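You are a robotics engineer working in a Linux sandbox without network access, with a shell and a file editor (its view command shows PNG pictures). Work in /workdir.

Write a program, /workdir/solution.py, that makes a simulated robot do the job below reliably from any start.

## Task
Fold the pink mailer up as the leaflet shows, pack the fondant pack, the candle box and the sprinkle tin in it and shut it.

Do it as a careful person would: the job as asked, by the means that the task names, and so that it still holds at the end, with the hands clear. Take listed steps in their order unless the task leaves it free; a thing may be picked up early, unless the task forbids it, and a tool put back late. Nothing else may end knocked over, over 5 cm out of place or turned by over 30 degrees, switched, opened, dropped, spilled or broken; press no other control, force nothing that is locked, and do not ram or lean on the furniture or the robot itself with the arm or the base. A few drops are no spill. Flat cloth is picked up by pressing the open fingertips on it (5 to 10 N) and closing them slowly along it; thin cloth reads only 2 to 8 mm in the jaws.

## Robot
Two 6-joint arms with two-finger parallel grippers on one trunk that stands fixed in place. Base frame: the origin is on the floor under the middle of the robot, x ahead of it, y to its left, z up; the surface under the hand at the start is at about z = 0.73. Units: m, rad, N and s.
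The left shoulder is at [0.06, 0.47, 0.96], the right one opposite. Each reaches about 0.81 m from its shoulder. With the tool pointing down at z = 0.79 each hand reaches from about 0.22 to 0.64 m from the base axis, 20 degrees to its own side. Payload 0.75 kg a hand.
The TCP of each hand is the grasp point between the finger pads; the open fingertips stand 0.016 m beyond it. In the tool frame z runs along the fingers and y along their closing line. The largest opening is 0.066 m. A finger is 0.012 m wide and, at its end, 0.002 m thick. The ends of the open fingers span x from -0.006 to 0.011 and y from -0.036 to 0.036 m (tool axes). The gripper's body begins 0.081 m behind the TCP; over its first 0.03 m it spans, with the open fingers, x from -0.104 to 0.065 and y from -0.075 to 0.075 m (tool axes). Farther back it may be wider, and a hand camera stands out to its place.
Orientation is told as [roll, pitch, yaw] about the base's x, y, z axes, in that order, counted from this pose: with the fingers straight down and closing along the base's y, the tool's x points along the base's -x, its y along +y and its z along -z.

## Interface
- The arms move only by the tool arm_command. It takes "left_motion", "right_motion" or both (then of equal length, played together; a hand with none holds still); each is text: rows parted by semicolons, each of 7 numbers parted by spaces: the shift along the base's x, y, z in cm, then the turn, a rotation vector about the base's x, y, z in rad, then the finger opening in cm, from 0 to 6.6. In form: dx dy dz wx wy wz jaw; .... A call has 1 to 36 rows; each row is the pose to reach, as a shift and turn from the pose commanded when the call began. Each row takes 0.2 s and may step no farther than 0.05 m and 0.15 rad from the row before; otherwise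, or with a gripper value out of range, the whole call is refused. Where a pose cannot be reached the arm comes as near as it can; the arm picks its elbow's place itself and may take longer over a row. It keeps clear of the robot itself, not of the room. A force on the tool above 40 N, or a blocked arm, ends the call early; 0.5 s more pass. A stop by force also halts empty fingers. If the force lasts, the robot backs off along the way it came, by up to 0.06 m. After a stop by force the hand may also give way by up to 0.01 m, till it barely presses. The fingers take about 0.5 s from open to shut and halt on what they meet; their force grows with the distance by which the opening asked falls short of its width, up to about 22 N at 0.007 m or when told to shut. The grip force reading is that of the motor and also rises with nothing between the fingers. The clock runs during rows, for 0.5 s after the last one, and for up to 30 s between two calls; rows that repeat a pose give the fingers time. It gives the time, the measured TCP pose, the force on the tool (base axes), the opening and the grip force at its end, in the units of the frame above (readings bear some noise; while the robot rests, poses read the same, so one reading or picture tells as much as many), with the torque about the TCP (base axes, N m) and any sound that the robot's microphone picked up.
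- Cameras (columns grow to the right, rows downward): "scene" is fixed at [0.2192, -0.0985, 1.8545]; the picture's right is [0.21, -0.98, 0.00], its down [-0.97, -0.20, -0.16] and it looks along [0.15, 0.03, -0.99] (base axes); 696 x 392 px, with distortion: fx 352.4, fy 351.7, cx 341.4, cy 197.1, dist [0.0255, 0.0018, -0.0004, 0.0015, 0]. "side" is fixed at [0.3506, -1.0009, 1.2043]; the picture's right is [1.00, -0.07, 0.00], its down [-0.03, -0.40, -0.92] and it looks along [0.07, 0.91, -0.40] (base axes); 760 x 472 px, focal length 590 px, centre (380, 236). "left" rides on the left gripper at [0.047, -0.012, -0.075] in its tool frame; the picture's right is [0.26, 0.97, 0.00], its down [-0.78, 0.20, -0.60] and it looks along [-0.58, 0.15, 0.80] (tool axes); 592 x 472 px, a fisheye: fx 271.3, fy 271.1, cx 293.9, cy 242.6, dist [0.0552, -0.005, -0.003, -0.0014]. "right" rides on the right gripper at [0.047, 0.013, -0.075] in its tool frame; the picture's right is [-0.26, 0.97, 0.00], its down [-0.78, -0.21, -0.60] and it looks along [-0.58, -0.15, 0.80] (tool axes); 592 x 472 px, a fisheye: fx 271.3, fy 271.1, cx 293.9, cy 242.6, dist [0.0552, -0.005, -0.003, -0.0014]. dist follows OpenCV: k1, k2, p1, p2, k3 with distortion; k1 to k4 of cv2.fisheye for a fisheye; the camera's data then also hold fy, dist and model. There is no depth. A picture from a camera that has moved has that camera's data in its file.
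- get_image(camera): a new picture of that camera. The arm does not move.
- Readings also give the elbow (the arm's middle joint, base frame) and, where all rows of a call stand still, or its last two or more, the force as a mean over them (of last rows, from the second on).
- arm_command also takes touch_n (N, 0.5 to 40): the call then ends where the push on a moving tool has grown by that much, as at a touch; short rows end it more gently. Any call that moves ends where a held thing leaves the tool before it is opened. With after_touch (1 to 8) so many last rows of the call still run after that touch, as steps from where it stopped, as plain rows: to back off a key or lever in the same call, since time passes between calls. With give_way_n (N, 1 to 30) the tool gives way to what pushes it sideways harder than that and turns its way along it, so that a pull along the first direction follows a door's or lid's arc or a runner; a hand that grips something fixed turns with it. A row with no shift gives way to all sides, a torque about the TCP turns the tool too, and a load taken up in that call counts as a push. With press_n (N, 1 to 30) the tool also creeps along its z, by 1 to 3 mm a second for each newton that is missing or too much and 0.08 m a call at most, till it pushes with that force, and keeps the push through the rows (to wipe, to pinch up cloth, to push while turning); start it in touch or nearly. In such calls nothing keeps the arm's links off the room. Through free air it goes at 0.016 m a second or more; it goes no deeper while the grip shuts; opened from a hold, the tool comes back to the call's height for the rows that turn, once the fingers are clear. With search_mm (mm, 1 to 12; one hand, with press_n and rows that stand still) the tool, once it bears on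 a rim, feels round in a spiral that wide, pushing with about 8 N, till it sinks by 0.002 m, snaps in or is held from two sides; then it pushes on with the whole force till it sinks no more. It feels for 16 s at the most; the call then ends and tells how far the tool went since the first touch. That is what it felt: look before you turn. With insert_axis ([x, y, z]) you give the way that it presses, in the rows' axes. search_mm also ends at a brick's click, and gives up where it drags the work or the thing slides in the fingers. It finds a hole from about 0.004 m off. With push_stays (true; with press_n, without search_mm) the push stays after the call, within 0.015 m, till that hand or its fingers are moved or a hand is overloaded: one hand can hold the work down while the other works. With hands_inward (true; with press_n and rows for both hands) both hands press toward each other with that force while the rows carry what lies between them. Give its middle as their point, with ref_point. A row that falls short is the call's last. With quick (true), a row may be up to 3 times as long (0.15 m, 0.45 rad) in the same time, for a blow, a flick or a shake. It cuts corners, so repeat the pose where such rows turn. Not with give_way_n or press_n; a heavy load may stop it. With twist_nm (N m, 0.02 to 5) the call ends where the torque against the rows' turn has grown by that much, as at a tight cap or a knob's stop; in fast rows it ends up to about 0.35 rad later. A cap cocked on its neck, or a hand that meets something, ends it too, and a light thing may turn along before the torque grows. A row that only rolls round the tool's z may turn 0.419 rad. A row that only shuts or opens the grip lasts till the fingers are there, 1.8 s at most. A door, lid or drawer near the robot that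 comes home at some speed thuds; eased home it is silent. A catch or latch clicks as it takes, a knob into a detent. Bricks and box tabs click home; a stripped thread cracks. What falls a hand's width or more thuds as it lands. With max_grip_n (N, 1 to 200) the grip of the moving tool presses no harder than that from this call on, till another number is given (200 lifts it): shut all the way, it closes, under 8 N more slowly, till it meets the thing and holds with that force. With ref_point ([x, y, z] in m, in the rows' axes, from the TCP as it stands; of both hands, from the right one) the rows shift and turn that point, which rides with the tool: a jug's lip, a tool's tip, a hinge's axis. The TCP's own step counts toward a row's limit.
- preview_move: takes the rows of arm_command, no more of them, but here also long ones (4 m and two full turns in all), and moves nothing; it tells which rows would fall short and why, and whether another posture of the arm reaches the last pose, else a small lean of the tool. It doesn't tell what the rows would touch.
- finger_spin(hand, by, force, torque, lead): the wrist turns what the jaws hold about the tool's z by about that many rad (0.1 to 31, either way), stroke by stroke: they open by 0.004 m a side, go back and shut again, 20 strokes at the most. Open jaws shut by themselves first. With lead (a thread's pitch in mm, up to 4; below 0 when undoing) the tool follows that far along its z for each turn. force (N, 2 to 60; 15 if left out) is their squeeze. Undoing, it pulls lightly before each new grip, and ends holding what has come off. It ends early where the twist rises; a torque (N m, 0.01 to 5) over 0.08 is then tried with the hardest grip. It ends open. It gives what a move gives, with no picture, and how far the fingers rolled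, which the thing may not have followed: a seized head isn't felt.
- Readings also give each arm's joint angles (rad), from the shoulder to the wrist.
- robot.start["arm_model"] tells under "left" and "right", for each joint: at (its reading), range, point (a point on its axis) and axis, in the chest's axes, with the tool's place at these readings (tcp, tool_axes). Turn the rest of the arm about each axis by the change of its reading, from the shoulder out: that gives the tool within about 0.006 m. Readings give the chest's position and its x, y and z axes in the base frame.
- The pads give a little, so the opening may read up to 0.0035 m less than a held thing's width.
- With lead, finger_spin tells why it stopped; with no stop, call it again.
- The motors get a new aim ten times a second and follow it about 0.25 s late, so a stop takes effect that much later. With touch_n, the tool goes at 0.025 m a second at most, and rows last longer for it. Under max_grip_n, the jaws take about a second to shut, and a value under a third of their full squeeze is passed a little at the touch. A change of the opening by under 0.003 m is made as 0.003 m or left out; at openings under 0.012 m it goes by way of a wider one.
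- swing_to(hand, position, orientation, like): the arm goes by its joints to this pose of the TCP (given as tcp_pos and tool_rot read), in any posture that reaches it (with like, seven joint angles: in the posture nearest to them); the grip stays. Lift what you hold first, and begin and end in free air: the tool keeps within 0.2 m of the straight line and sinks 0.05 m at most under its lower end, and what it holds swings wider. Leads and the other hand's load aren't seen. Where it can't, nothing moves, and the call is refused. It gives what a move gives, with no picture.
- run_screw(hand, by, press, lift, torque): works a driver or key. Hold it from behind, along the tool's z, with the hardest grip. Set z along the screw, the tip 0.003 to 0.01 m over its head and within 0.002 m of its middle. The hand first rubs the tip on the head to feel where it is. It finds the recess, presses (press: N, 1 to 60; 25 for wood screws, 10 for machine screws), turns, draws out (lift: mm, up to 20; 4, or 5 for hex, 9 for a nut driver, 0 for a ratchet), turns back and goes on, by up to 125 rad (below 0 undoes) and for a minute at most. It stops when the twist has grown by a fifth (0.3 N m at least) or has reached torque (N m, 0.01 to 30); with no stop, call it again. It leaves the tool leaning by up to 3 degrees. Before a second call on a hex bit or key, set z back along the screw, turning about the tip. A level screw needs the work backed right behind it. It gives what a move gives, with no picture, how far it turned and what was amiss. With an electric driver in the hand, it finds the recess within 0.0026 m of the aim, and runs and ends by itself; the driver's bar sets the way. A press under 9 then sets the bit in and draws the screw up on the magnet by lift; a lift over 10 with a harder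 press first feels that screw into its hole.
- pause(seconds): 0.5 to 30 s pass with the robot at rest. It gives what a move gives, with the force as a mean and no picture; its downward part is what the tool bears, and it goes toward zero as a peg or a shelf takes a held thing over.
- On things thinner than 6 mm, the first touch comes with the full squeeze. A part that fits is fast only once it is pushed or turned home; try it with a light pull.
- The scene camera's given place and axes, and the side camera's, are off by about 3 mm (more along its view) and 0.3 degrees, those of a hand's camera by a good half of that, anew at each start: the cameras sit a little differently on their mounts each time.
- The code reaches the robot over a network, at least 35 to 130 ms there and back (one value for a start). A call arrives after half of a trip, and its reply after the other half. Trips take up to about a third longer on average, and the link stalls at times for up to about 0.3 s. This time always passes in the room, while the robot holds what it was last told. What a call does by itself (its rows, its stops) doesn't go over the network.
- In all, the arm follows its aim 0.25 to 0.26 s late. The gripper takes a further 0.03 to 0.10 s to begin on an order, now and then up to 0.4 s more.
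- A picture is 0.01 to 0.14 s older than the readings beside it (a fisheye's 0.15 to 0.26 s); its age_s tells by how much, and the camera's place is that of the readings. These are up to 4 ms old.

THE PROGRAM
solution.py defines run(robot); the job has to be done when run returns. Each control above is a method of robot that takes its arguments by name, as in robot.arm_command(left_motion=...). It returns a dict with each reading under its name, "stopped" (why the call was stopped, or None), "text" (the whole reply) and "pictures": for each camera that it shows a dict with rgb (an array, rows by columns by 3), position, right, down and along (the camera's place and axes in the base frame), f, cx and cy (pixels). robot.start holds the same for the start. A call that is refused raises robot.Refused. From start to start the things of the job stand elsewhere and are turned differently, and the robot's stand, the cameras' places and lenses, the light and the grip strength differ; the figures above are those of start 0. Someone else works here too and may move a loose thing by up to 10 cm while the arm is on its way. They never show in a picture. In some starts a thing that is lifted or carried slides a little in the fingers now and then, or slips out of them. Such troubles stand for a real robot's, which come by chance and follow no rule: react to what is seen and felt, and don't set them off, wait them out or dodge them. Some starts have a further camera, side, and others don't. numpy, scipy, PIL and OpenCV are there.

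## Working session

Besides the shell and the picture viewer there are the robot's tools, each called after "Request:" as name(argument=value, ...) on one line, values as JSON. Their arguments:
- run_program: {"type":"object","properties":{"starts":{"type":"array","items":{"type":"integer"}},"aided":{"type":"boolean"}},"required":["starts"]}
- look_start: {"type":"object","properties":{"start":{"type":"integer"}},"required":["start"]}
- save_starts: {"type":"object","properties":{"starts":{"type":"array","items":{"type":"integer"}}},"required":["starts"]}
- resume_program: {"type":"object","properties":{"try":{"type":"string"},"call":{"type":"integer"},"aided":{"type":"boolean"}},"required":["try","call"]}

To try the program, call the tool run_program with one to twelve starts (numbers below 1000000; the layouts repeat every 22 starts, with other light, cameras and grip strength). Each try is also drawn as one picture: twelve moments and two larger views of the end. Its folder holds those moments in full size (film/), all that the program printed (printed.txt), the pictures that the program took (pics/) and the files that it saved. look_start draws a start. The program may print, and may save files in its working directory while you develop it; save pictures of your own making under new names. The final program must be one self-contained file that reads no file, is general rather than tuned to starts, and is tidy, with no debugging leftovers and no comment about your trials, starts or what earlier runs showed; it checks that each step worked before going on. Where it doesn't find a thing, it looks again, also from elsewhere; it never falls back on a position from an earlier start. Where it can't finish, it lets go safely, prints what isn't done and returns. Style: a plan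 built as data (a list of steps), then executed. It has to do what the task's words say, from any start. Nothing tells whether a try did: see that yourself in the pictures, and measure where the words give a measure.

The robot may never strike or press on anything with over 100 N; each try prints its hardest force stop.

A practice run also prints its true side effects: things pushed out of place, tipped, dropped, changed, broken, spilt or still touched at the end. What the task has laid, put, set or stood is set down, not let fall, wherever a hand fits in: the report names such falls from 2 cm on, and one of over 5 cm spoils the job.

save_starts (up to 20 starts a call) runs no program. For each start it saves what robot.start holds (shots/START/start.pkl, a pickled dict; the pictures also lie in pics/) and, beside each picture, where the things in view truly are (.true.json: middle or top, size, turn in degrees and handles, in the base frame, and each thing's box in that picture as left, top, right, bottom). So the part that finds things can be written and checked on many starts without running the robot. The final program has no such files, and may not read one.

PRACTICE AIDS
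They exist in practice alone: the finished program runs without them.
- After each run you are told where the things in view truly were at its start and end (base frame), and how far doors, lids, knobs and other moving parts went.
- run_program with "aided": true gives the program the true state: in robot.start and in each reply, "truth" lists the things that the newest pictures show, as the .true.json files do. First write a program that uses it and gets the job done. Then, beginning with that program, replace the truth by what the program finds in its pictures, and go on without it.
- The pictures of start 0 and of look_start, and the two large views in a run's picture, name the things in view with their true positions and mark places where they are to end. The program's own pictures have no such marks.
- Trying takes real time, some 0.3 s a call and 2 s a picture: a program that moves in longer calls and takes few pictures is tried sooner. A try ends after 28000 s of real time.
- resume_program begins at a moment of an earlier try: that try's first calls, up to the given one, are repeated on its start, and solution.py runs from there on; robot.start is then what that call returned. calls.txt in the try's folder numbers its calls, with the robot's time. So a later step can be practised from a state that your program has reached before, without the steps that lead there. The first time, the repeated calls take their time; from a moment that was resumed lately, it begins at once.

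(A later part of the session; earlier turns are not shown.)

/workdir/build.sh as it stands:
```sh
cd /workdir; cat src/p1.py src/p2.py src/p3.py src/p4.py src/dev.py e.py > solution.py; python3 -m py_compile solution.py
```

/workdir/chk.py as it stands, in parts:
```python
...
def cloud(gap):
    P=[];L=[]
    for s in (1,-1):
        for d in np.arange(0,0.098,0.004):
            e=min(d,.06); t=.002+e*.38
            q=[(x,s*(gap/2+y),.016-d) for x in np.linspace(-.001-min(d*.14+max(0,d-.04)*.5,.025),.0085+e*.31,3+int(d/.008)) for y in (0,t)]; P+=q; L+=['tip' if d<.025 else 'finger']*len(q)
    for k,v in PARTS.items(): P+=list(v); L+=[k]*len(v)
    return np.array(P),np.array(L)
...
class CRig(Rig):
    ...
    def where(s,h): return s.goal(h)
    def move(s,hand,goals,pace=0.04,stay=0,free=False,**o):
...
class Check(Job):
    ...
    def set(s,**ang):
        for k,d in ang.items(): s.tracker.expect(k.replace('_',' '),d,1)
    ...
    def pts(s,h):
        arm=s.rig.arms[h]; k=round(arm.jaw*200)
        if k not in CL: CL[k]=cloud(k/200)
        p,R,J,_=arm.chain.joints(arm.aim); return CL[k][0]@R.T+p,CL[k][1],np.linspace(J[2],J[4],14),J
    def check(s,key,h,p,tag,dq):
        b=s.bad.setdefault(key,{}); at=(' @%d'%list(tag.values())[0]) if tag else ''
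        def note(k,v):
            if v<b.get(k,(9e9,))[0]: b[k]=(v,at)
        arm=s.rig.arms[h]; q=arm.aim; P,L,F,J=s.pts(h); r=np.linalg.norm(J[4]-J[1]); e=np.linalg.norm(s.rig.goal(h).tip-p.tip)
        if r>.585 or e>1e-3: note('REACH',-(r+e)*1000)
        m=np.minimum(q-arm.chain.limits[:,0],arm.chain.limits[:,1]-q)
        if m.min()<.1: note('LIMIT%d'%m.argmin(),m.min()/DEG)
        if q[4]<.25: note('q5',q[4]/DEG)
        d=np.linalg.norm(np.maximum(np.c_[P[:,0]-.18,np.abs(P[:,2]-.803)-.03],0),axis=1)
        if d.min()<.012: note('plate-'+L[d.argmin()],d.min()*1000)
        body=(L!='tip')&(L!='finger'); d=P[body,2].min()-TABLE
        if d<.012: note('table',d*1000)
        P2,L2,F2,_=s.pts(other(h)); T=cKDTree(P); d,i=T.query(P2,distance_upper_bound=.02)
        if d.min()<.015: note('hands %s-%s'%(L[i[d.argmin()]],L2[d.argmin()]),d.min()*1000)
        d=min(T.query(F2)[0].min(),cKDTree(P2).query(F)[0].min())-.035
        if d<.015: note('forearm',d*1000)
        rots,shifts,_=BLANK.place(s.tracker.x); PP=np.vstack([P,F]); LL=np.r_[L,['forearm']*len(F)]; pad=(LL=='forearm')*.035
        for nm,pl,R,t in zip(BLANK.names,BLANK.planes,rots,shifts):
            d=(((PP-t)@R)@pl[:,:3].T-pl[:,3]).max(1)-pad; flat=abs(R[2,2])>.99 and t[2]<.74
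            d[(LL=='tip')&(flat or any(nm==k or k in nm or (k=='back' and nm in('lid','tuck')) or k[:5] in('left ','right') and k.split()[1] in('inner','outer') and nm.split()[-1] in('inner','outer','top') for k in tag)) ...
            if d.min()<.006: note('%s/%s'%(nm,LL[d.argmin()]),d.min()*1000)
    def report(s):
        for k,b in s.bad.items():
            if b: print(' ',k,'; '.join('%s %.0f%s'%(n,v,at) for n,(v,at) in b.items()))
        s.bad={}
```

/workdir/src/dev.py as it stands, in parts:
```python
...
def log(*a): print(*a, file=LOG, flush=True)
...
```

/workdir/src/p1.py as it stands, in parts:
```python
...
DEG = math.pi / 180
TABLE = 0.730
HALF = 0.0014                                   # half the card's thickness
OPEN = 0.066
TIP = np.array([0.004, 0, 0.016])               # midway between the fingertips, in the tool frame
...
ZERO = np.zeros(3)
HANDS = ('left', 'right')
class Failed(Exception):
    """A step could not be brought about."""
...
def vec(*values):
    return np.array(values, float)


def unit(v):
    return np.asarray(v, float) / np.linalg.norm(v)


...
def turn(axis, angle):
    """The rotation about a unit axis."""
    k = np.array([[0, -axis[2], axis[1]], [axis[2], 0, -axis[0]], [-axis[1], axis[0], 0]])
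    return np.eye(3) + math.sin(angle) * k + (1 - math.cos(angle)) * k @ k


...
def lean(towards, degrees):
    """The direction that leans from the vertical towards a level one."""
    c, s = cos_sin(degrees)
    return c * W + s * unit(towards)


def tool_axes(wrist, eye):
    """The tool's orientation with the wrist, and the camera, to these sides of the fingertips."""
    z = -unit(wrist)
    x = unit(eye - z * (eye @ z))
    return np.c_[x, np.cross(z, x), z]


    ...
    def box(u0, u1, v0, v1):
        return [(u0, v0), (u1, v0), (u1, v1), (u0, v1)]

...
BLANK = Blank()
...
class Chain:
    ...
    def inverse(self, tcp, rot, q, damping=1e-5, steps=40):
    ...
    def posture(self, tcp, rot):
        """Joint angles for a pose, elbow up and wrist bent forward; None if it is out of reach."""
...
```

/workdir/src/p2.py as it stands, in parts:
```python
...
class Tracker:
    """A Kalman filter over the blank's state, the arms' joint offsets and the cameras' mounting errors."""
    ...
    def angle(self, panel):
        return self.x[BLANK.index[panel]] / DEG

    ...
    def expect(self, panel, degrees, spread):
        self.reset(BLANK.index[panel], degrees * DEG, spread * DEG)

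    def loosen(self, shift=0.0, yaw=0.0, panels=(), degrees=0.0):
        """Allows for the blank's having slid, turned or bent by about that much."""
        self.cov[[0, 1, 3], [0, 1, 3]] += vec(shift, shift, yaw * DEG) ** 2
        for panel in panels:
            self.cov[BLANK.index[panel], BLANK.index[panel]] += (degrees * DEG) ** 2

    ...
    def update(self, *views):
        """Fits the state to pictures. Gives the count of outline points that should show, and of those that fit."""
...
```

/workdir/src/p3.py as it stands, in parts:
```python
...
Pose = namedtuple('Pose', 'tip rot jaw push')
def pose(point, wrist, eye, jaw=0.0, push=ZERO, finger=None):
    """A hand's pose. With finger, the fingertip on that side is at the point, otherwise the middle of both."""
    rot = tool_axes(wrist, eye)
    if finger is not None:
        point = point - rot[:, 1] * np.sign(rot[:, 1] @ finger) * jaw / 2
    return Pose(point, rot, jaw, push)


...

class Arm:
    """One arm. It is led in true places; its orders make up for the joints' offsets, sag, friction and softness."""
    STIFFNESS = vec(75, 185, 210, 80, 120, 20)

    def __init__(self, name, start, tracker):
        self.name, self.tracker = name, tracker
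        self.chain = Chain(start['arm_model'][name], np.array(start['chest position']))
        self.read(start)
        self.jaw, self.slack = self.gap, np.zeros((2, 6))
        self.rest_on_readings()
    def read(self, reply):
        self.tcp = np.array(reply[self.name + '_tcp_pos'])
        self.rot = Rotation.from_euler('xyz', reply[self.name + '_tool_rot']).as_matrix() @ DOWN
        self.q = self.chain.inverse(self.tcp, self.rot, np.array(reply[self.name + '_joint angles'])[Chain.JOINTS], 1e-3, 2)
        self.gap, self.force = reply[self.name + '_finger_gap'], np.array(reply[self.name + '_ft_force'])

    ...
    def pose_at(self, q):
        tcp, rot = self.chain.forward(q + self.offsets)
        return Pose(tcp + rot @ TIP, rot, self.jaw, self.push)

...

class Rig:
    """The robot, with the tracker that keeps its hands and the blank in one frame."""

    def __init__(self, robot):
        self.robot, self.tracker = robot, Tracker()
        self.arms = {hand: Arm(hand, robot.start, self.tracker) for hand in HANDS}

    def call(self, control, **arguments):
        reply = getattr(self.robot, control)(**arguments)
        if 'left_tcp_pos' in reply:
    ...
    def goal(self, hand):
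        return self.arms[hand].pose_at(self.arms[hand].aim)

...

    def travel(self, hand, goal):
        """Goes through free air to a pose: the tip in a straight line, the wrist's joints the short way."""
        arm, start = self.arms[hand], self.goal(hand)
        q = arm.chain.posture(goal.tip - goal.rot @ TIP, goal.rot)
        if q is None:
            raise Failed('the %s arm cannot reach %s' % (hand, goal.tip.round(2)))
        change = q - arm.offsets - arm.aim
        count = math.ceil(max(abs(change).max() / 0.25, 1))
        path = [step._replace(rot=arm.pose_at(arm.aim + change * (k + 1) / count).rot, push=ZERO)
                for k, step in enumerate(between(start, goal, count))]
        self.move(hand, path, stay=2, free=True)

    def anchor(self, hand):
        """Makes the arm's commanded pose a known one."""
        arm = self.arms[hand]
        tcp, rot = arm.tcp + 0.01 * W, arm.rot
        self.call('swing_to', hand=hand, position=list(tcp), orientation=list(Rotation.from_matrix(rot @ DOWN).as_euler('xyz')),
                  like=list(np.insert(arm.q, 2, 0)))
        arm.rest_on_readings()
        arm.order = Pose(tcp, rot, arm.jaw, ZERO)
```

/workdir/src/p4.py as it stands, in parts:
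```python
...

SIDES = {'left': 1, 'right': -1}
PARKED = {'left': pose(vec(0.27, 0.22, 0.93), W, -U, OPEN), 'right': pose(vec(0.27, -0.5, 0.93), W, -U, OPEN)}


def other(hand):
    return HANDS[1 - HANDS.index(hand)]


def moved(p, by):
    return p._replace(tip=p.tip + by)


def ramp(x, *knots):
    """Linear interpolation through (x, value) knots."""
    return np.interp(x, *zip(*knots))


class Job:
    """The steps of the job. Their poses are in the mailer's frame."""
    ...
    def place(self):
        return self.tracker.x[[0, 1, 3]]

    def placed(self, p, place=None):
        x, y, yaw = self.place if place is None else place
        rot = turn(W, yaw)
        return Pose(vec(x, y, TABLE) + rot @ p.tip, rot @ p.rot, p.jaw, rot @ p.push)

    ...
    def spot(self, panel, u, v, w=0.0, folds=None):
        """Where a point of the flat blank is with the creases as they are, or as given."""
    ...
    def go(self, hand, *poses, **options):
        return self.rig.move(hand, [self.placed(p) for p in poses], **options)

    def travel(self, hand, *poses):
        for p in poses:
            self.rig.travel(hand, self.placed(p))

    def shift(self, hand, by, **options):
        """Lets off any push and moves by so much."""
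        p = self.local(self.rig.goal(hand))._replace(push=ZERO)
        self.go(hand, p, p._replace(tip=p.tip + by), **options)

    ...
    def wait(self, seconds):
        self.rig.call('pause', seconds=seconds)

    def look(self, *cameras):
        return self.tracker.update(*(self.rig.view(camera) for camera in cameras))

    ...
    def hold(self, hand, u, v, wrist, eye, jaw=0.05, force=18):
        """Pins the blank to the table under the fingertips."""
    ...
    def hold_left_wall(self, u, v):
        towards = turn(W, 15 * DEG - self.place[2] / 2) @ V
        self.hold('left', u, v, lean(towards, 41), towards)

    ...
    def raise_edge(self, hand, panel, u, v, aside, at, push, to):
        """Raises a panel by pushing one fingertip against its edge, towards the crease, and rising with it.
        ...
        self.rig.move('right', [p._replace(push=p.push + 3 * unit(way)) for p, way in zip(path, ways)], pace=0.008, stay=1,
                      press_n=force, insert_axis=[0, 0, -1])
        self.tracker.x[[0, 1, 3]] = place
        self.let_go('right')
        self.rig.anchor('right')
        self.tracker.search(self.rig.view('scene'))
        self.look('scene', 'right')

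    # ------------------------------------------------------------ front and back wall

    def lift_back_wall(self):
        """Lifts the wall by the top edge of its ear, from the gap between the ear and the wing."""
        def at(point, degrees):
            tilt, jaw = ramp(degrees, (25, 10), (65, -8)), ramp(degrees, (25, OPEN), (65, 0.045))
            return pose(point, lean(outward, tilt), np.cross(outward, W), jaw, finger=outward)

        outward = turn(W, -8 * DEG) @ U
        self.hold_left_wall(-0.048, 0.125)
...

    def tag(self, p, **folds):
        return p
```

```bash
cd /workdir; python3 - <<'E'
s=open('src/p3.py').read()
old=s[s.index("    def travel(self, hand, goal):"):s.index("    def anchor(self, hand):")]
new='''    def travel(self, hand, goal):
        """Goes through free air to a pose, round whatever is in the way."""
        arm = self.arms[hand]
        q = arm.chain.posture(goal.tip - goal.rot @ TIP, goal.rot)
        if q is None:
            raise Failed('the %s arm cannot reach %s' % (hand, goal.tip.round(2)))
        stops = Room(self, hand, max(arm.jaw, goal.jaw)).route(arm.aim + arm.offsets, q)
        path = [arm.pose_at(q - arm.offsets)._replace(jaw=goal.jaw, push=ZERO) for a, b in zip(stops, stops[1:])
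                for q in np.linspace(a, b, 2 + int(abs(b - a).max() / 0.11))[1:]]
        self.move(hand, path, stay=2, free=True)

'''
s=s.replace(old,new)
s=s.replace('''class Rig:
''','''class Room:
    """What one arm has to keep clear of. The arms are taken as balls, all else as convex blocks."""
    FINGER = np.array([(.004, .003, .011, .007), (.005, .006, -.002, .01), (.006, .009, -.018, .014), (.005, .012, -.038, .02),
                       (.003, .012, -.062, .027)])
    BODY = np.array([(0, y, -.096, .03) for y in (-.055, -.02, .02, .055)] + [
        (.044, 0, -.082, .034), (-.05, 0, -.105, .033), (-.082, 0, -.105, .033), (0, 0, -.14, .045), (0, 0, -.19, .045)])
    FIXED = [block((0.5, 0, 0.6), (1, 1.5, TABLE - 0.6)), block((0, 0, 0.8), (0.18, 0.6, 0.035)),
             block((0.06, 0.47, 0.9), (0.08, 0.08, 0.08)), block((0.06, -0.47, 0.9), (0.08, 0.08, 0.08)),
             block((0.9, 0, 0.7), (0.22, 1, 0.3))]

    def __init__(self, rig, hand, jaw):
        self.chain, self.jaw, mate = rig.arms[hand].chain, jaw, rig.arms[other(hand)]
        self.mate = self.balls(mate.chain, mate.q + mate.offsets, mate.gap)
        rots, shifts, _ = BLANK.place(rig.tracker.x)
        normals = BLANK.planes[..., :3] @ rots.transpose(0, 2, 1)
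        panels = np.dstack([normals, BLANK.planes[..., 3] + np.einsum('pij,pj->pi', normals, shifts)])
        self.blocks = np.array([*panels, *self.FIXED, *rig.obstacles])

    def balls(self, chain, q, jaw):
        tcp, rot, joints, _ = chain.joints(q)
        finger = self.FINGER + (0, jaw / 2, 0, 0)
        hand = np.vstack([finger, finger * (1, -1, 1, 1), self.BODY])
        forearm = np.c_[np.linspace(joints[2], joints[4], 8), [0.04] * 8]
        return np.vstack([np.c_[hand[:, :3] @ rot.T + tcp, hand[:, 3]], forearm])

    def clearance(self, q):
        balls = self.balls(self.chain, q, self.jaw)
        blocks = (self.blocks[..., :3] @ balls[:, :3].T - self.blocks[..., 3:]).max(1)
        mate = np.linalg.norm(self.mate[:, None, :3] - balls[:, :3], axis=2) - self.mate[:, 3:]
        return (np.vstack([blocks, mate]) - balls[:, 3]).min()

    def route(self, start, goal):
        """A short chain of postures with free ways between them."""
        def free(a, b):
            return all(self.clearance(q) > need for q in np.linspace(a, b, 2 + int(abs(b - a).max() / 0.03))[1:-1])

        need = min(0.025, self.clearance(start), self.clearance(goal)) - 0.003
        if free(start, goal):
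            return [start, goal]
        chance = np.random.default_rng(0)
        spread = vec(.5, .5, .5, .3, .4, .3) * chance.random((600, 1))
        stops = start + (goal - start) * chance.random((600, 1)) + spread * chance.standard_normal((600, 6))
        low, high = self.chain.limits.T
        stops = [q for q in stops if np.all((q > low + 0.1) & (q < high - 0.1)) and q[4] > 0.3 and self.clearance(q) > 0.03]
        stops.sort(key=lambda q: np.linalg.norm(q - start) + np.linalg.norm(q - goal))
        firsts, lasts = [], []
        for q in stops:
            from_start, to_goal = free(start, q), free(q, goal)
            if from_start and to_goal:
                return [start, q, goal]
            for a, b in [(q, b) for b in lasts[:8] if from_start] + [(a, q) for a in firsts[:8] if to_goal]:
                if free(a, b):
                    return [start, a, b, goal]
            firsts, lasts = firsts + [q] * from_start, lasts + [q] * to_goal
        raise Failed('no free way for the arm')


class Rig:
''')
s=s.replace('''class Arm:
''','''def other(hand):
    return HANDS[1 - HANDS.index(hand)]


def block(middle, half, yaw=0.0):
    """The planes (normal, offset) round an upright box."""
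    normals = np.tile(np.vstack([np.eye(3), -np.eye(3)]) @ turn(W, yaw).T, (2, 1))
    return np.c_[normals, normals @ middle + np.tile(half, 4)]


class Arm:
''')
s=s.replace("self.robot, self.tracker = robot, Tracker()","self.robot, self.tracker, self.obstacles = robot, Tracker(), []")
open('src/p3.py','w').write(s)
s=open('src/p4.py').read()
s=s.replace('''def other(hand):
    return HANDS[1 - HANDS.index(hand)]


''','')
open('src/p4.py','w').write(s)
E
cat > opt_ear.py <<'E'
from chk import *
from scipy.optimize import minimize
j=Check(.36,-.27,0,back=82,lid=15,front=85)
P,L=cloud(0); fin=(L=='tip')|(L=='finger')
def dist(x,pts):
    rots,shifts,_=BLANK.place(x); return {nm:(((pts-t)@R)@pl[:,:3].T-pl[:,3]).max(1) for nm,pl,R,t in zip(BLANK.names,BLANK.planes,rots,shifts) if nm in NAMES}
NAMES=['front','back','lid','right wing','right front ear','right back ear']
def ev(end,e,az,le,ro,h,rho,show=False):
    t=1 if end=='back' else -1; ear='right %s ear'%end; x=j.tracker.x.copy(); x[:6]=0,0,HALF,0,0,0; x[BLANK.index[ear]]=e*DEG
    if end=='front': x[BLANK.index['right back ear']]=85*DEG
    out=-V*math.cos(az*DEG)+t*U*math.sin(az*DEG); w=lean(out,le); side=unit(np.cross(W,out)); R=tool_axes(w,turn(w,ro*DEG)@side)
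    p0=j.spot(ear,t*(.059+h),-(.09+rho),0,{ear:e}); n=unit(j.spot(ear,t*(.059+h),-(.09+rho),-1,{ear:e})-p0); Q=(P-TIP)@R.T
    k=BLANK.names.index(ear); rots,shifts,_=BLANK.place(x); loc=(Q[fin]+p0-shifts[k])@rots[k]; pl=BLANK.planes[k]; ins=(loc@pl[2:,:3].T-pl[2:,3])[:, abs(pl[2:,2])<.5].max(1)<0.001
    i=np.argmax(np.where(ins,loc[:,2],-9)); off=loc[i,2]+HALF; pts=Q+p0+off*n; D=dist(x,pts); D[ear]=np.where(fin,1,D[ear]); D['table']=pts[:,2]-.003
    m={k:(v.min(),L[v.argmin()]) for k,v in D.items()}; kk=min(m,key=m.get)
    return m[kk][0],kk+'/'+m[kk][1],off,abs(loc[i,0])-.059,abs(loc[i,1])-.09
for end in ('back','front'):
  for ro in (0,45,90,135,180,225,270,315):
    row=[]
    for e in (0,50,100,145):
        best=max(((min(ev(end,e,az,le,ro,h,.04)[0],.02)-.0001*abs(az)*.1-.0001*le*.2-.05*h,az,le,h) for az in (-45,-30,-15,0,15,30,45,60) for le in (30,45,55,65) for h in (.028,.04)))
        r=ev(end,e,best[1],best[2],ro,best[3],.04); row.append('%3d:az%3d le%d h%d c%3.0f'%(e,best[1],best[2],best[3]*1000,r[0]*1000))
    print(end,ro,' | '.join(row))
E
python3 opt_ear.py
```

```text
back 0   0:az  0 le55 h40 c 20 |  50:az-30 le55 h28 c 19 | 100:az-15 le65 h40 c 15 | 145:az-30 le55 h28 c  1
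back 45   0:az 45 le45 h28 c 16 |  50:az-30 le55 h40 c 15 | 100:az-45 le45 h40 c 13 | 145:az-45 le45 h28 c  0
back 90   0:az 60 le45 h28 c  8 |  50:az-45 le45 h28 c 11 | 100:az-30 le45 h28 c 15 | 145:az-30 le55 h40 c  2
back 135   0:az 45 le55 h40 c 16 |  50:az-15 le55 h40 c 20 | 100:az-45 le45 h40 c 14 | 145:az-45 le45 h40 c  0
back 180   0:az  0 le55 h40 c 20 |  50:az-30 le55 h40 c 17 | 100:az-30 le45 h40 c 10 | 145:az-30 le55 h40 c  5
back 225   0:az 15 le55 h40 c 23 |  50:az-15 le55 h28 c 16 | 100:az-15 le65 h40 c  4 | 145:az-45 le30 h40 c -0
back 270   0:az 60 le55 h40 c 21 |  50:az  0 le65 h40 c 20 | 100:az-15 le65 h40 c 18 | 145:az-30 le55 h28 c  2
back 315   0:az  0 le55 h40 c 21 |  50:az-30 le55 h28 c 20 | 100:az-45 le45 h40 c 14 | 145:az 30 le65 h28 c  0
front 0   0:az  0 le30 h28 c 24 |  50:az  0 le30 h28 c 27 | 100:az 15 le55 h28 c 20 | 145:az-15 le30 h40 c 15
front 45   0:az  0 le30 h28 c 22 |  50:az  0 le30 h28 c 26 | 100:az 15 le55 h40 c 18 | 145:az-15 le55 h40 c 11
front 90   0:az  0 le30 h28 c 22 |  50:az 15 le30 h28 c 26 | 100:az 15 le45 h40 c 17 | 145:az  0 le30 h40 c  9
front 135   0:az  0 le30 h28 c 22 |  50:az 15 le30 h28 c 26 | 100:az 15 le55 h40 c 17 | 145:az 30 le30 h40 c  7
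front 180   0:az  0 le30 h28 c 24 |  50:az 15 le30 h28 c 22 | 100:az 15 le55 h28 c 18 | 145:az 15 le45 h28 c  3
front 225   0:az  0 le30 h28 c 23 |  50:az 45 le30 h28 c 26 | 100:az 15 le65 h40 c 16 | 145:az 45 le30 h40 c  8
front 270   0:az  0 le30 h28 c 22 |  50:az 15 le30 h28 c 26 | 100:az 15 le55 h28 c 19 | 145:az  0 le30 h40 c  8
front 315   0:az  0 le30 h28 c 22 |  50:az 15 le30 h28 c 25 | 100:az 15 le55 h28 c 19 | 145:az-15 le30 h40 c 12
```

```bash
cd /workdir; sed -i '/^for end in/,$d' opt_ear.py; cat > o2.py <<'E'
from opt_ear import *
import itertools
def path(end,p,show=False):
    a0,a1,l0,l1,ro,h0,h1=p; out=[]
    for e in (0,25,50,75,100,120,135,148):
        f=e/148; r=ev(end,e,a0+(a1-a0)*f,l0+(l1-l0)*f,ro,h0+(h1-h0)*f,.04); out.append(r)
    if show: print(end,np.round(p,3),'\n   ',' | '.join('%.0f %s o%.0f h%.0f r%.0f'%(r[0]*1000,r[1].replace('right ',''),r[2]*1000,r[3]*1000,r[4]*1000) for r in out))
    return min(min(r[0] for r in out),.02)-.1*np.mean([max(r[3]-.04,0) for r in out])-.1*np.mean([max(.035-r[4],0) for r in out])
rng=np.random.default_rng(1)
for end in ('back','front'):
  for ro in (0,90,180,270):
    lo=np.array([-30,-100,20,20,ro-45,.02,.02]); hi=np.array([70,40,70,70,ro+45,.05,.05])
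    S=[(path(end,p),tuple(p)) for p in lo+(hi-lo)*rng.random((120,7))]; b,p=max(S); p=np.array(p)
    for k in range(260):
        q=np.clip(p+(hi-lo)*rng.standard_normal(7)*.12*(1-k/300),lo,hi); c=path(end,q)
        if c>b: b,p=c,q
    path(end,p,True)
E
time python3 o2.py
```

```text
back [ 16.2  -96.4   55.8   38.3   26.22   0.03   0.05] 
    16 table/rail o10 h44 r53 | 14 wing/rail o8 h47 r54 | 12 wing/eye o7 h50 r55 | 13 wing/eye o6 h41 r43 | 12 front ear/finger o5 h44 r44 | 12 front ear/rail o5 h46 r44 | 12 front/rail o5 h48 r44 | 11 lid/rail o5 h50 r44
back [ 13.56 -92.7   51.45  38.52 135.     0.03   0.05] 
    9 table/d405 o12 h35 r54 | 14 wing/eye o10 h38 r56 | 9 wing/rail o8 h40 r53 | 12 wing/rail o6 h44 r53 | 13 front ear/rail o6 h41 r42 | 11 front/rail o5 h44 r43 | 11 front ear/d405 o5 h46 r43 | 9 front/rail o5 h48 r43
back [ 15.72 -18.54  58.13  70.   185.07   0.05   0.05] 
    27 wing/rail o8 h57 r46 | 25 wing/rail o6 h50 r42 | 19 wing/finger o5 h50 r43 | 12 wing/rail o3 h50 r44 | 11 wing/rail o3 h51 r36 | 13 wing/rail o4 h51 r36 | 11 wing/d405 o4 h51 r37 | 10 front ear/eye o5 h51 r37
back [-16.73 -69.28  50.37  41.55 314.59   0.03   0.05] 
    11 wing/d405 o22 h46 r55 | 15 wing/finger o14 h45 r53 | 10 wing/rail o9 h48 r56 | 14 wing/rail o6 h43 r41 | 16 front ear/rail o6 h46 r43 | 13 front ear/rail o5 h50 r40 | 11 front ear/eye o5 h52 r41 | 10 lid/rail o5 h53 r42
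front [ 63.42 -12.34  21.34  37.28  -7.07   0.04   0.05] 
    25 front/finger o8 h57 r49 | 26 front/finger o5 h58 r51 | 23 front/finger o4 h44 r35 | 24 front/tip o4 h46 r36 | 20 front/finger o5 h47 r37 | 20 wing/eye o6 h48 r37 | 19 wing/eye o6 h49 r38 | 19 front/finger o6 h50 r38
front [40.9  -6.79 50.05 46.33 92.21  0.04  0.05] 
    18 table/d405 o5 h45 r39 | 22 table/d405 o5 h45 r40 | 26 table/d405 o5 h46 r41 | 23 front/finger o4 h47 r38 | 18 wing/rail o5 h48 r39 | 12 wing/rail o5 h49 r40 | 12 wing/rail o5 h49 r41 | 11 front/finger o5 h50 r41
front [ 66.58 -12.95  33.3   63.36 155.47   0.03   0.04] 
    23 table/tip o3 h27 r45 | 27 table/tip o4 h32 r36 | 25 front/tip o4 h35 r37 | 22 front/tip o4 h37 r38 | 19 front/finger o5 h40 r38 | 17 front/finger o5 h42 r39 | 14 front/finger o5 h44 r39 | 12 table/rail o5 h42 r37
front [ 56.86  -6.43  40.2   54.72 262.61   0.04   0.03] 
    32 front/finger o6 h41 r40 | 32 table/tip o6 h39 r41 | 27 front/tip o5 h38 r39 | 23 front/finger o5 h36 r40 | 19 front/finger o5 h34 r40 | 15 wing/rail o5 h33 r41 | 11 wing/rail o4 h32 r41 | 10 front/finger o4 h31 r42
real	1m41.769s
user	1m41.335s
sys	0m0.085s
```

```bash
cd /workdir; python3 - <<'E'
s=open('src/p4.py').read()
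s=s.replace("SIDES = {'left': 1, 'right': -1}\n","SIDES = {'left': 1, 'right': -1}\nENDS = {'back': 1, 'front': -1}\n")
s=s.replace('''    # ------------------------------------------------------------ front and back wall
''','''    def carry(self, place):
        """Slides the box to a place (x, y, yaw) by its front wall."""
        def path(grip):
            return [self.placed(moved(grip, 0.003 * W), start + f * (place - start)) for f in np.linspace(0, 1, 13)]

        def roll(grip):
            q = chain.posture(path(grip)[0].tip - path(grip)[0].rot @ TIP, path(grip)[0].rot)
            rolls = []
            for p in path(grip) if q is not None else ():
                q = chain.inverse(p.tip - p.rot @ TIP, p.rot, q)
                rolls.append(abs(q[5]))
            return max(rolls, default=np.inf)

        start, chain = self.place, self.rig.arms['right'].chain
        grip = min((pose(self.spot('front', -0.107, 0.025), lean(-U, 5), eye) for eye in (V, -V)), key=roll)
        self.travel('right', moved(grip, 0.06 * W)._replace(jaw=0.03))
        self.look('right')
        self.go('right', grip._replace(jaw=0.03), stay=1, free=True)
        self.go('right', grip, stay=2)
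        self.rig.move('right', path(grip), pace=0.015, stay=2)
        self.tracker.x[[0, 1, 3]] = place
        self.tracker.loosen(0.006, 4, ['front'], 2)
        self.go('right', grip, grip._replace(jaw=0.03), stay=2)
        self.shift('right', 0.08 * W, stay=1)
        self.look('right', 'scene')

    # ------------------------------------------------------------ front and back wall
''')
s=s.replace('''    def tag(self, p, **folds):''','''    # ------------------------------------------------------------ ears and side walls

    def crease_ear(self, side, end, to):
        """Pushes an ear round, far enough that it springs back to square."""
        def at(degrees, clear=0.0):
            azimuth, tilt, roll, height, gap = np.array(first) + np.clip(degrees / 148, 0, 1) * np.subtract(last, first)
            out = turn(W, -s * t * azimuth * DEG) @ (s * V)
            point, beyond = (self.spot(ear, t * (0.059 + height), s * 0.13, w, {ear: degrees}) for w in (-HALF - gap - clear, 1))
            eye = turn(lean(out, tilt), -s * roll * DEG) @ np.cross(out, s * W)
            return self.tag(pose(point, lean(out, tilt), eye, 0, (clear == 0) * 2.5 * unit(beyond - point)), **{ear: degrees})

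        s, t, ear = SIDES[side], ENDS[end], '%s %s ear' % (side, end)
        first, last = {'back': ((16, 56, 26, 0.03, 0.008), (-96, 38, 26, 0.05, 0.005)),
                       'front': ((60, 25, -7, 0.04, 0.006), (-12, 37, -7, 0.048, 0.005))}[end]
        now = self.tracker.angle(ear)
        start = at(now, 0.012)
        self.travel('right', moved(start, -0.05 * start.rot[:, 2]))
        self.look('right')
        self.go('right', at(now, 0.012), *(at(d) for d in np.linspace(now, to, 12)), pace=0.01)
        self.wait(8)
        self.go('right', *(at(d, 0.006) for d in np.linspace(to, 70, 6)), pace=0.012)
        self.tracker.expect(ear, 0.57 * to, 10)
        self.tracker.loosen(0.003, 1.5, (end, 'lid', side + ' wing'), 3)
        self.shift('right', -0.06 * at(70).rot[:, 2], stay=2)
        self.look('right', 'left')

    def lift_inner_wall(self, side):
        def at(point, degrees):
            return pose(point, lean(out, ramp(degrees, (20, 7), (80, 15))), U, ramp(degrees, (25, OPEN), (70, 0.02)), finger=out)

        out, inner = SIDES[side] * V, side + ' inner'
        step = self.raise_edge('right', inner, -0.005, 0.2445 * out[1], 0.007 * out, at, lambda d: ramp(d, (15, 10), (45, 7), (75, 5)), 80)
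        self.go('right', step(65, 0.8, 2), step(55, 0.6, 1), step(44, 0.3), pace=0.004)
        self.shift('right', 0.002 * out + 0.03 * W, pace=0.01)
        self.tracker.expect(inner, 25, 12)
        self.tracker.loosen(0.003, 1.5, (side + ' top', side + ' outer'), 8)
        self.shift('right', 0.03 * out + 0.03 * W, stay=2)
        self.look('right', 'left', 'scene')

    def crease_inner_wall(self, side):
        """Lays the inner wall flat on the outer one."""
        def at(degrees, clear=0.0):
            folds = {side + ' outer': 0, side + ' top': 0.2 * degrees, inner: 0.8 * degrees}
            if degrees <= 100:
                point = self.spot(inner, -0.015, 0.2445 * out[1], 0, folds) + (0.008 + clear) * out - 0.013 * W
            else:
                point = self.spot(inner, -0.015, 0.228 * out[1], -0.004 - clear, folds)
            return self.tag(pose(point, lean(out - 0.3 * U, ramp(degrees, (60, 15), (150, 35))), U), **folds)

        out, inner = SIDES[side] * V, side + ' inner'
        now = sum(self.tracker.angle(side + panel) for panel in (' outer', ' top', ' inner'))
        first = at(now, 0.008)
        self.travel('right', moved(first, 0.06 * W))
        self.go('right', first, *(at(d) for d in np.linspace(now, 180, 11)), at(180)._replace(push=-5 * W), pace=0.012)
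        self.wait(8)
        self.go('right', *(at(d, 0.008) for d in np.linspace(180, 80, 6)), pace=0.012)
        self.tracker.expect(inner, 85, 12)
        self.tracker.expect(side + ' top', 20, 12)
        self.tracker.loosen(0.003, 1.5, [side + ' outer'], 3)
        self.shift('right', 0.04 * out + 0.04 * W, stay=2)
        self.look('right', 'left', 'scene')

    def tag(self, p, **folds):''')
open('src/p4.py','w').write(s)
E
cat > c1.py <<'E'
from chk import *
for c,side in (((.36,-.27,0),'right'),((.34,-.16,180),'left')):
    j=Check(*c,back=82,lid=15,front=85); print(c)
    try:
        if side=='right': j.hold_left_wall(0,.14)
        else:
            j.set(right_outer=90,right_top=90,right_inner=90,right_back_ear=90,right_front_ear=90); j.hold('left',-.015,-.01,lean(-V-.3*U,25),-V,.04)
        j.crease_ear(side,'back',148); j.crease_ear(side,'front',148); j.lift_inner_wall(side); j.crease_inner_wall(side)
    except Failed as e: print(e)
    j.report()
j=Check(.38,-.28,0,back=82,lid=15,front=85,right_outer=90,right_top=90,right_inner=90,right_back_ear=90,right_front_ear=90); j.carry(vec(.38,-.28,math.pi)); j.report()
E
time python3 c1.py
```

```text
(0.36, -0.27, 0)
  crease_ear:268 r q5 13
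  crease_ear:270 r right back ear/finger 4 @0; LIMIT3 -81 @148; q5 8 @0; LIMIT5 -70 @0; plate-rail 0 @0; right front ear/finger 5 @0
  crease_ear:272 r LIMIT3 -80 @148; LIMIT5 -52 @148
  crease_ear:275 r LIMIT5 -46
  raise_edge:109 r LIMIT5 -20
  lift_inner_wall:285 r right inner/tip -0
(0.34, -0.16, 180)
the left arm cannot reach [ 0.36 -0.15  0.83]
  carry:161 r front/tip -1
  carry:162 r front/tip -1; lid/d405 -1; tuck/d405 -1; right wing/d405 -1; right top/finger 3; right inner/finger 4; right inner/tip 0; tuck/forearm -21; right wing/rail -1; right outer/finger 5; right top/tip 2; lid/finger -1; right wing/wrist -1; back/tip -1; lid/rail -1; right wing/eye -1; left wing/d405 -1
  carry:165 r front/tip -1
real	0m5.575s
user	0m5.466s
sys	0m0.169s
```

```bash
cd /workdir; cat > opt.py <<'E'
"""stroke optimiser helpers (mailer-frame clearance + IK margins)"""
from chk import *
CL0={}
def cl(g):
    k=round(g*200)
    if k not in CL0: CL0[k]=cloud(k/200)
    return CL0[k]
def state(base,**f):
    x=np.zeros(BLANK.size); x[2]=HALF
    for k,d in {**base,**f}.items(): x[BLANK.index[k.replace('_',' ')]]=d*DEG
    return BLANK.place(x)[:2]
def pt(st,panel,*p): k=BLANK.names.index(panel); return st[0][k]@vec(*p)+st[1][k]
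def clear(st,p,ignore=(),mate=None):
    P,L=cl(p.jaw); Q=(P-TIP)@p.rot.T+p.tip; fin=(L=='tip')|(L=='finger'); m={}
    for nm,pl,R,t in zip(BLANK.names,BLANK.planes,*st):
        if abs(R[2,2])>.99 and t[2]<.005: continue
        d=(((Q-t)@R)@pl[:8,:3].T-pl[:8,3]).max(1) if nm not in('tuck',) and 'wing' not in nm else (((Q-t)@R)@pl[:,:3].T-pl[:,3]).max(1)
        if nm in ignore: d=np.where(fin,1,d)
        m[nm+'/'+L[d.argmin()]]=d.min()
    m['table']=Q[~fin,2].min()-.003
    if mate is not None: m['mate']=mate.query(Q,distance_upper_bound=.03)[0].min()-.004
    return m
J=Check(.36,-.27,0)
def ik(hand,poses,place):
    ch=J.rig.arms[hand].chain; place=vec(*place)*(1,1,DEG); q=None; m={'q5':1,'lim':1,'reach':1,'plate':1}
    for p in poses:
        p=Job.placed(J,p,place); tcp=p.tip-p.rot@TIP
        q=ch.posture(tcp,p.rot) if q is None else ch.inverse(tcp,p.rot,q,steps=12)
        if q is None: return {'unreach':-.05}
        j=ch.joints(q)[2]; Q=(cl(p.jaw)[0]-TIP)@p.rot.T+p.tip
        n={'q5':(q[4]-.2)*.08,'lim':np.minimum(q-ch.limits[:,0],ch.limits[:,1]-q).min()*.08,'reach':(.585-np.linalg.norm(j[4]-j[1]))*.7,
           'plate':np.linalg.norm(np.maximum(np.c_[Q[:,0]-.18,np.abs(Q[:,2]-.803)-.03],0),axis=1).min()-.012}
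        m={k:min(m[k],n[k]) for k in m}
    return m
def search(f,lo,hi,n0=80,n1=250,seed=0,start=None):
    rng=np.random.default_rng(seed); lo,hi=vec(*lo),vec(*hi)
    b,p=max((f(p),tuple(p)) for p in [*(lo+(hi-lo)*rng.random((n0,len(lo))))]+([vec(*start)] if start else [])); p=np.array(p)
    for k in range(n1):
        q=np.clip(p+(hi-lo)*rng.standard_normal(len(lo))*(rng.random(len(lo))<.6)*.13*(1-k/n1/1.15),lo,hi); c=f(q)
        if c>b: b,p=c,q
    return b,p
def worst(m,n=3): return ' '.join('%s %.0f;'%(k.replace('right ','r').replace('left ','l'),v*1000) for k,v in sorted(m.items(),key=lambda a:a[1])[:n])
def soft(m): v=np.minimum(list(m.values()),.025); return -.003*np.log(np.exp(-v/.003).sum())
def tree(p): return cKDTree((cl(p.jaw)[0]-TIP)@p.rot.T+p.tip)
UP=dict(back=82,lid=15,front=85); RDONE=dict(UP,right_outer=90,right_top=90,right_inner=90,right_back_ear=90,right_front_ear=90)
E
cat > o2.py <<'E'
from opt import *
H2=None
def hold2(p): return pose(vec(p[0],p[1],.004),lean(turn(W,p[2]*DEG)@-V,p[3]),turn(W,p[4]*DEG)@-V,p[5])
def fh(p,show=False):
    h=hold2(p); m=clear(state(RDONE),h); m.update({k+'^':v+.005 for k,v in clear(state(RDONE),moved(h,.04*W)).items()}); m.update(ik('left',[h,moved(h,.09*W)],(.33,-.15,197)))
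    if show: print('hold',np.round(p,3),worst(m,5))
    return soft(m)+.05*p[5]
for sd in range(3): fh(search(fh,(-.035,-.04,-30,10,-180,.02),(.02,.03,30,45,180,.06),seed=sd)[1],True)
E
time python3 o2.py
```

```text
hold [-0.04  0.03 -6.86 42.86  0.5   0.06] rfront ear/eye -1; front/eye 0; router/eye 1; rinner/eye 1; lim 4;
hold [ -0.04  -0.04 -30.    29.41   3.62   0.06] router/eye -1; rinner/finger -1; rtop/finger -0; rfront ear/finger 1; front/tip 4;
hold [-0.04 -0.01 -4.87 29.68  1.02  0.06] router/eye -1; rinner/eye -0; rfront ear/eye 0; rtop/eye 0; front/eye 1;
real	0m16.008s
user	0m15.120s
sys	0m0.104s
```

```bash
cd /workdir
cat > o2.py <<'E'
from opt import *
def hold2(p): return pose(vec(p[0],p[1],.004),lean(turn(W,p[2]*DEG)@-V,p[3]),turn(W,p[4]*DEG)@-V,p[5])
for ro in (90,180,270):
  def fh(p,show=False):
    h=hold2(p); m=clear(state(RDONE),h); m.update({k+'^':v+.005 for k,v in clear(state(RDONE),moved(h,.04*W)).items()}); m.update({k+'^^':v+.005 for k,v in clear(state(RDONE),moved(h,.08*W)).items()}); m.update(ik('left',[h,moved(h,.09*W)],(.31,-.12,190)))
    if show: print('hold',np.round(p,3).tolist(),worst(m,6))
    return soft(m)+.05*p[5]
  fh(search(fh,(-.04,-.05,-70,0,ro-50,.0),(.02,.03,30,25,ro+50,.06))[1],True)
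E
time python3 o2.py
```

```text
hold [-0.015, -0.009, 5.76, 16.475, 90.106, 0.046] reach 3; rtop/rail 4; rinner/finger 4; router/rail 5; tuck/eye^^ 8; rfront ear/finger 8;
hold [0.003, -0.019, -3.054, 12.144, 181.304, 0.05] lid/rail 1; lid/rail^ 4; rwing/rail 4; reach 4; tuck/rail^^ 5; lid/rail^^ 7;
hold [-0.04, -0.05, -50.177, 20.837, 220.0, 0.06] front/tip -0; lim 2; rfront ear/finger 2; router/finger 4; front/tip^ 4; front/tip^^ 4;
real	0m21.242s
user	0m20.950s
sys	0m0.103s
```

```bash
cd /workdir; sed -i "s/(.585-np.linalg/(.60-np.linalg/" opt.py; sed -i "s/if r>.585 or/if r>.595 or/" chk.py; cat >> opt.py <<'E'
H2=pose(vec(-.015,-.005,.004),lean(-V,13),U,.046); MATE=tree(H2)
CFG={'right':([(.38,-.27,-5),(.38,-.27,8)],UP,None),'left':([(.31,-.115,180),(.31,-.115,193)],RDONE,MATE)}
def touch(st,panel,p0,R,jaw=0):
    """shift along the panel's underside normal so that the finger just touches; gives tip, offset, contact point"""
    P,L=cl(jaw); Q=(P[(L=='tip')|(L=='finger')]-TIP)@R.T+p0; k=BLANK.names.index(panel); loc=(Q-st[1][k])@st[0][k]; pl=BLANK.planes[k]; pl=pl[abs(pl[:,2])<.5]
    ins=(loc@pl[:,:3].T-pl[:,3]).max(1)<.001; i=np.argmax(np.where(ins,loc[:,2],-9)); off=loc[i,2]+HALF
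    return p0-off*st[0][k][:,2],off,loc[i]
E
cat > o2.py <<'E'
from opt import *
end=sys.argv[1]; t=ENDS[end]
def f(p,show=False,sides=('right','left')):
    a0,a1,l0,l1,r0,r1,h0,h1=p; M={}; pen=0; info=[]
    for side in sides:
        s=SIDES[side]; ear='%s %s ear'%(side,end); places,base,mate=CFG[side]; poses=[]
        if end=='front': base={**base,side+' back ear':85}
        for e in (0,35,70,100,125,148):
            k=e/148; az,le,ro,h=a0+(a1-a0)*k,l0+(l1-l0)*k,r0+(r1-r0)*k,h0+(h1-h0)*k; st=state(base,**{ear:e}); out=turn(W,-s*t*az*DEG)@(s*V); w=lean(out,le)
            R=tool_axes(w,turn(w,-s*ro*DEG)@np.cross(out,s*W)); tip,off,c=touch(st,ear,pt(st,ear,t*(.059+h),s*.13,0),R); q=Pose(tip,R,0,ZERO); poses.append(q)
            for kk,v in clear(st,q,[ear],mate).items(): M[kk]=min(M.get(kk,1),v)
            pen+=.1*max(abs(c[0])-.059-.045,0)+.1*max(.035-abs(c[1])+.09,0); info.append('o%.0f h%.0f r%.0f'%(off*1e3,(abs(c[0])-.059)*1e3,(abs(c[1])-.09)*1e3))
        for pl in places:
            for kk,v in ik('right',[moved(poses[0],-.05*poses[0].rot[:,2])]+poses,pl).items(): M[side[0]+kk]=min(M.get(side[0]+kk,1),v)
    if show: print(end,np.round(p,3).tolist(),worst(M,6),'\n     ',' | '.join(info[:6]))
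    return soft(M)-pen/6/len(sides)
for ro in (0,90,180,270):
    f(search(f,(-30,-50,20,20,ro-50,ro-50,.02,.02),(50,40,75,78,ro+50,ro+50,.05,.052),50,220)[1],True); sys.stdout.flush()
E
export OMP_NUM_THREADS=1 OPENBLAS_NUM_THREADS=1; time (python3 o2.py back > o_b.txt & python3 o2.py front > o_f.txt; wait); cat o_b.txt o_f.txt
```

```text
back [-30.0, -4.003, 43.156, 64.46, 19.135, -50.0, 0.048, 0.036] lwing/rail -0; rwing/rail -0; lplate 6; back/finger 6; rlim 11; table 12; 
      o17 h59 r50 | o9 h57 r47 | o6 h44 r43 | o4 h43 r44 | o3 h38 r35 | o5 h35 r37
back [-30.0, -33.231, 51.801, 46.832, 55.323, 84.46, 0.049, 0.023] rfront ear/d405 1; lfront ear/d405 1; rwing/eye 4; lwing/eye 4; front/rail 5; mate 9; 
      o22 h58 r48 | o12 h49 r55 | o4 h41 r38 | o5 h35 r40 | o4 h31 r42 | o5 h27 r39
back [-29.382, -32.63, 59.408, 53.606, 130.0, 178.551, 0.05, 0.024] rfront ear/eye -0; lfront ear/eye -0; lplate 3; front/eye 5; rwing/eye 5; lwing/eye 5; 
      o23 h59 r47 | o13 h49 r55 | o5 h37 r43 | o4 h34 r43 | o3 h29 r44 | o4 h26 r36
back [-27.698, -15.149, 40.966, 44.056, 290.992, 286.731, 0.048, 0.028] rwing/rail -1; lwing/rail -1; lwing/d405 2; rwing/d405 2; rwing/finger 7; lwing/finger 7; 
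      o18 h58 r51 | o12 h56 r50 | o6 h41 r41 | o5 h39 r40 | o5 h35 r41 | o4 h32 r43
front [-11.195, -1.437, 45.357, 58.553, 49.387, -7.842, 0.049, 0.034] front/finger 13; rback ear/finger 17; lback ear/finger 17; table 18; rwing/eye 20; lwing/eye 20; 
      o16 h60 r47 | o7 h52 r53 | o5 h44 r42 | o3 h40 r44 | o5 h38 r36 | o6 h36 r39
front [4.605, 2.334, 48.99, 36.813, 137.509, 93.175, 0.044, 0.04] front/finger 8; rwing/rail 11; lwing/rail 11; rplate 12; mate 14; rback ear/finger 20; 
      o12 h54 r52 | o4 h41 r44 | o5 h46 r39 | o5 h45 r42 | o5 h44 r40 | o7 h67 r31
front [8.453, 25.864, 29.312, 53.929, 134.611, 214.183, 0.033, 0.052] front/finger 4; rplate 12; rwing/d405 13; lwing/d405 13; llim 16; lfront ear/eye 25; 
      o15 h54 r52 | o5 h56 r54 | o3 h44 r36 | o5 h47 r36 | o6 h49 r38 | o14 h70 r21
front [17.065, 6.278, 21.817, 31.44, 285.247, 284.263, 0.04, 0.048] front/finger 9; rwing/rail 14; lwing/rail 14; rplate 16; rq5 17; lid/rail 18; 
      o11 h61 r40 | o8 h60 r44 | o6 h46 r40 | o6 h48 r38 | o6 h49 r40 | o7 h69 r31
real	1m16.452s
user	2m30.541s
sys	0m0.166s
```

```bash
cd /workdir; python3 - <<'E'
s=open('o2.py').read()
s=s[:s.index('for ro in')].replace("end=sys.argv[1]","end='back'").replace("sides=('right','left')","sides=(sys.argv[1],)")
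s+='''for ro in (0,90,180,270):
  for a in ((-40,20),(-110,-40)):
    if a[0]<-50 and sys.argv[1]=='right': continue
    f(search(f,(-10,a[0],35,25,ro-50,ro-50,.02,.02),(50,a[1],80,82,ro+50,ro+50,.055,.055),60,330)[1],True); sys.stdout.flush()
'''
open('o3.py','w').write(s)
E
export OMP_NUM_THREADS=1 OPENBLAS_NUM_THREADS=1; time (python3 o3.py right > o_b.txt & python3 o3.py left > o_f.txt; wait); cat o_b.txt o_f.txt
```

```text
back [6.897, -24.381, 67.426, 40.568, 6.46, 8.61, 0.052, 0.021] rwing/eye -1; rfront ear/d405 6; lid/rail 10; front/d405 12; table 13; tuck/rail 15; 
      o8 h58 r46 | o6 h45 r42 | o5 h38 r44 | o3 h34 r36 | o4 h29 r37 | o5 h24 r38
back [1.473, -10.313, 65.818, 50.843, 40.0, 58.353, 0.052, 0.028] rwing/eye 0; lid/eye 7; table 7; back/finger 8; rfront ear/d405 15; rback ear/eye 22; 
      o11 h56 r51 | o5 h44 r43 | o3 h45 r38 | o4 h40 r40 | o4 h35 r37 | o5 h31 r39
back [-0.668, -19.877, 56.045, 64.496, 228.197, 183.55, 0.033, 0.04] rwing/d405 7; rfront ear/eye 9; table 14; back/tip 19; front/eye 21; lid/finger 21; 
      o15 h39 r54 | o6 h39 r54 | o4 h35 r44 | o3 h41 r36 | o4 h42 r36 | o5 h43 r37
back [19.313, -10.008, 53.42, 73.334, 220.0, 235.625, 0.041, 0.051] rwing/d405 1; table 10; back/finger 12; lid/finger 15; rwing/finger 17; rwing/rail 20; 
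      o9 h47 r53 | o4 h41 r44 | o3 h50 r38 | o4 h53 r39 | o4 h53 r37 | o5 h54 r38
back [20.922, -5.865, 58.78, 51.669, -2.979, 21.159, 0.031, 0.032] lplate -12; lwing/eye -1; lfront ear/d405 8; back/finger 9; lid/eye 13; table 13; 
      o7 h32 r41 | o6 h32 r43 | o3 h32 r45 | o4 h35 r37 | o5 h35 r38 | o5 h32 r37
back [4.248, -42.085, 54.262, 49.642, 39.652, 16.976, 0.032, 0.04] lplate -12; lwing/eye 3; lfront ear/d405 4; front/d405 6; mate 8; table 13; 
      o14 h44 r56 | o7 h43 r56 | o4 h34 r44 | o3 h36 r45 | o3 h42 r37 | o4 h43 r37
back [16.729, -26.163, 49.659, 47.025, 40.681, 80.523, 0.02, 0.025] lplate -12; lwing/eye -0; lfront ear/rail 7; lid/eye 7; front/rail 10; table 11; 
      o10 h30 r54 | o4 h19 r44 | o4 h26 r39 | o5 h27 r41 | o4 h27 r38 | o5 h28 r39
back [9.824, -40.0, 54.785, 44.416, 140.0, 92.24, 0.035, 0.036] lplate -12; lwing/rail 1; lfront ear/d405 2; mate 2; lid/eye 6; lfront ear/rail 9; 
      o13 h43 r55 | o7 h43 r53 | o5 h37 r42 | o5 h38 r43 | o4 h39 r39 | o5 h39 r40
back [-0.08, -16.428, 59.187, 63.803, 228.197, 184.349, 0.034, 0.036] lplate -12; lwing/d405 7; table 11; lfront ear/eye 12; back/tip 19; lid/finger 20; 
      o15 h39 r55 | o6 h39 r55 | o4 h34 r44 | o3 h39 r36 | o4 h39 r37 | o5 h38 r37
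back [15.984, -40.0, 55.92, 61.882, 230.0, 196.084, 0.033, 0.04] lplate -12; lfront ear/eye -0; front/eye 3; lwing/d405 8; llim 15; table 18; 
      o9 h37 r54 | o4 h32 r43 | o3 h35 r44 | o3 h42 r37 | o3 h43 r37 | o4 h44 r37
back [12.297, -12.932, 51.926, 66.926, 316.415, 278.47, 0.028, 0.039] lplate -12; lwing/rail 3; lfront ear/rail 9; table 11; back/finger 13; llim 17; 
      o10 h36 r55 | o6 h32 r42 | o5 h36 r44 | o4 h40 r41 | o3 h42 r41 | o3 h44 r41
back [-10.0, -62.316, 53.771, 41.165, 299.533, 300.47, 0.053, 0.049] mate -1; lplate 1; lwing/rail 5; lfront ear/eye 10; lwing/finger 12; front/rail 13; 
      o10 h58 r49 | o8 h58 r46 | o6 h53 r41 | o6 h52 r42 | o5 h53 r40 | o5 h53 r41
real	1m57.832s
user	2m47.489s
sys	0m0.152s
```

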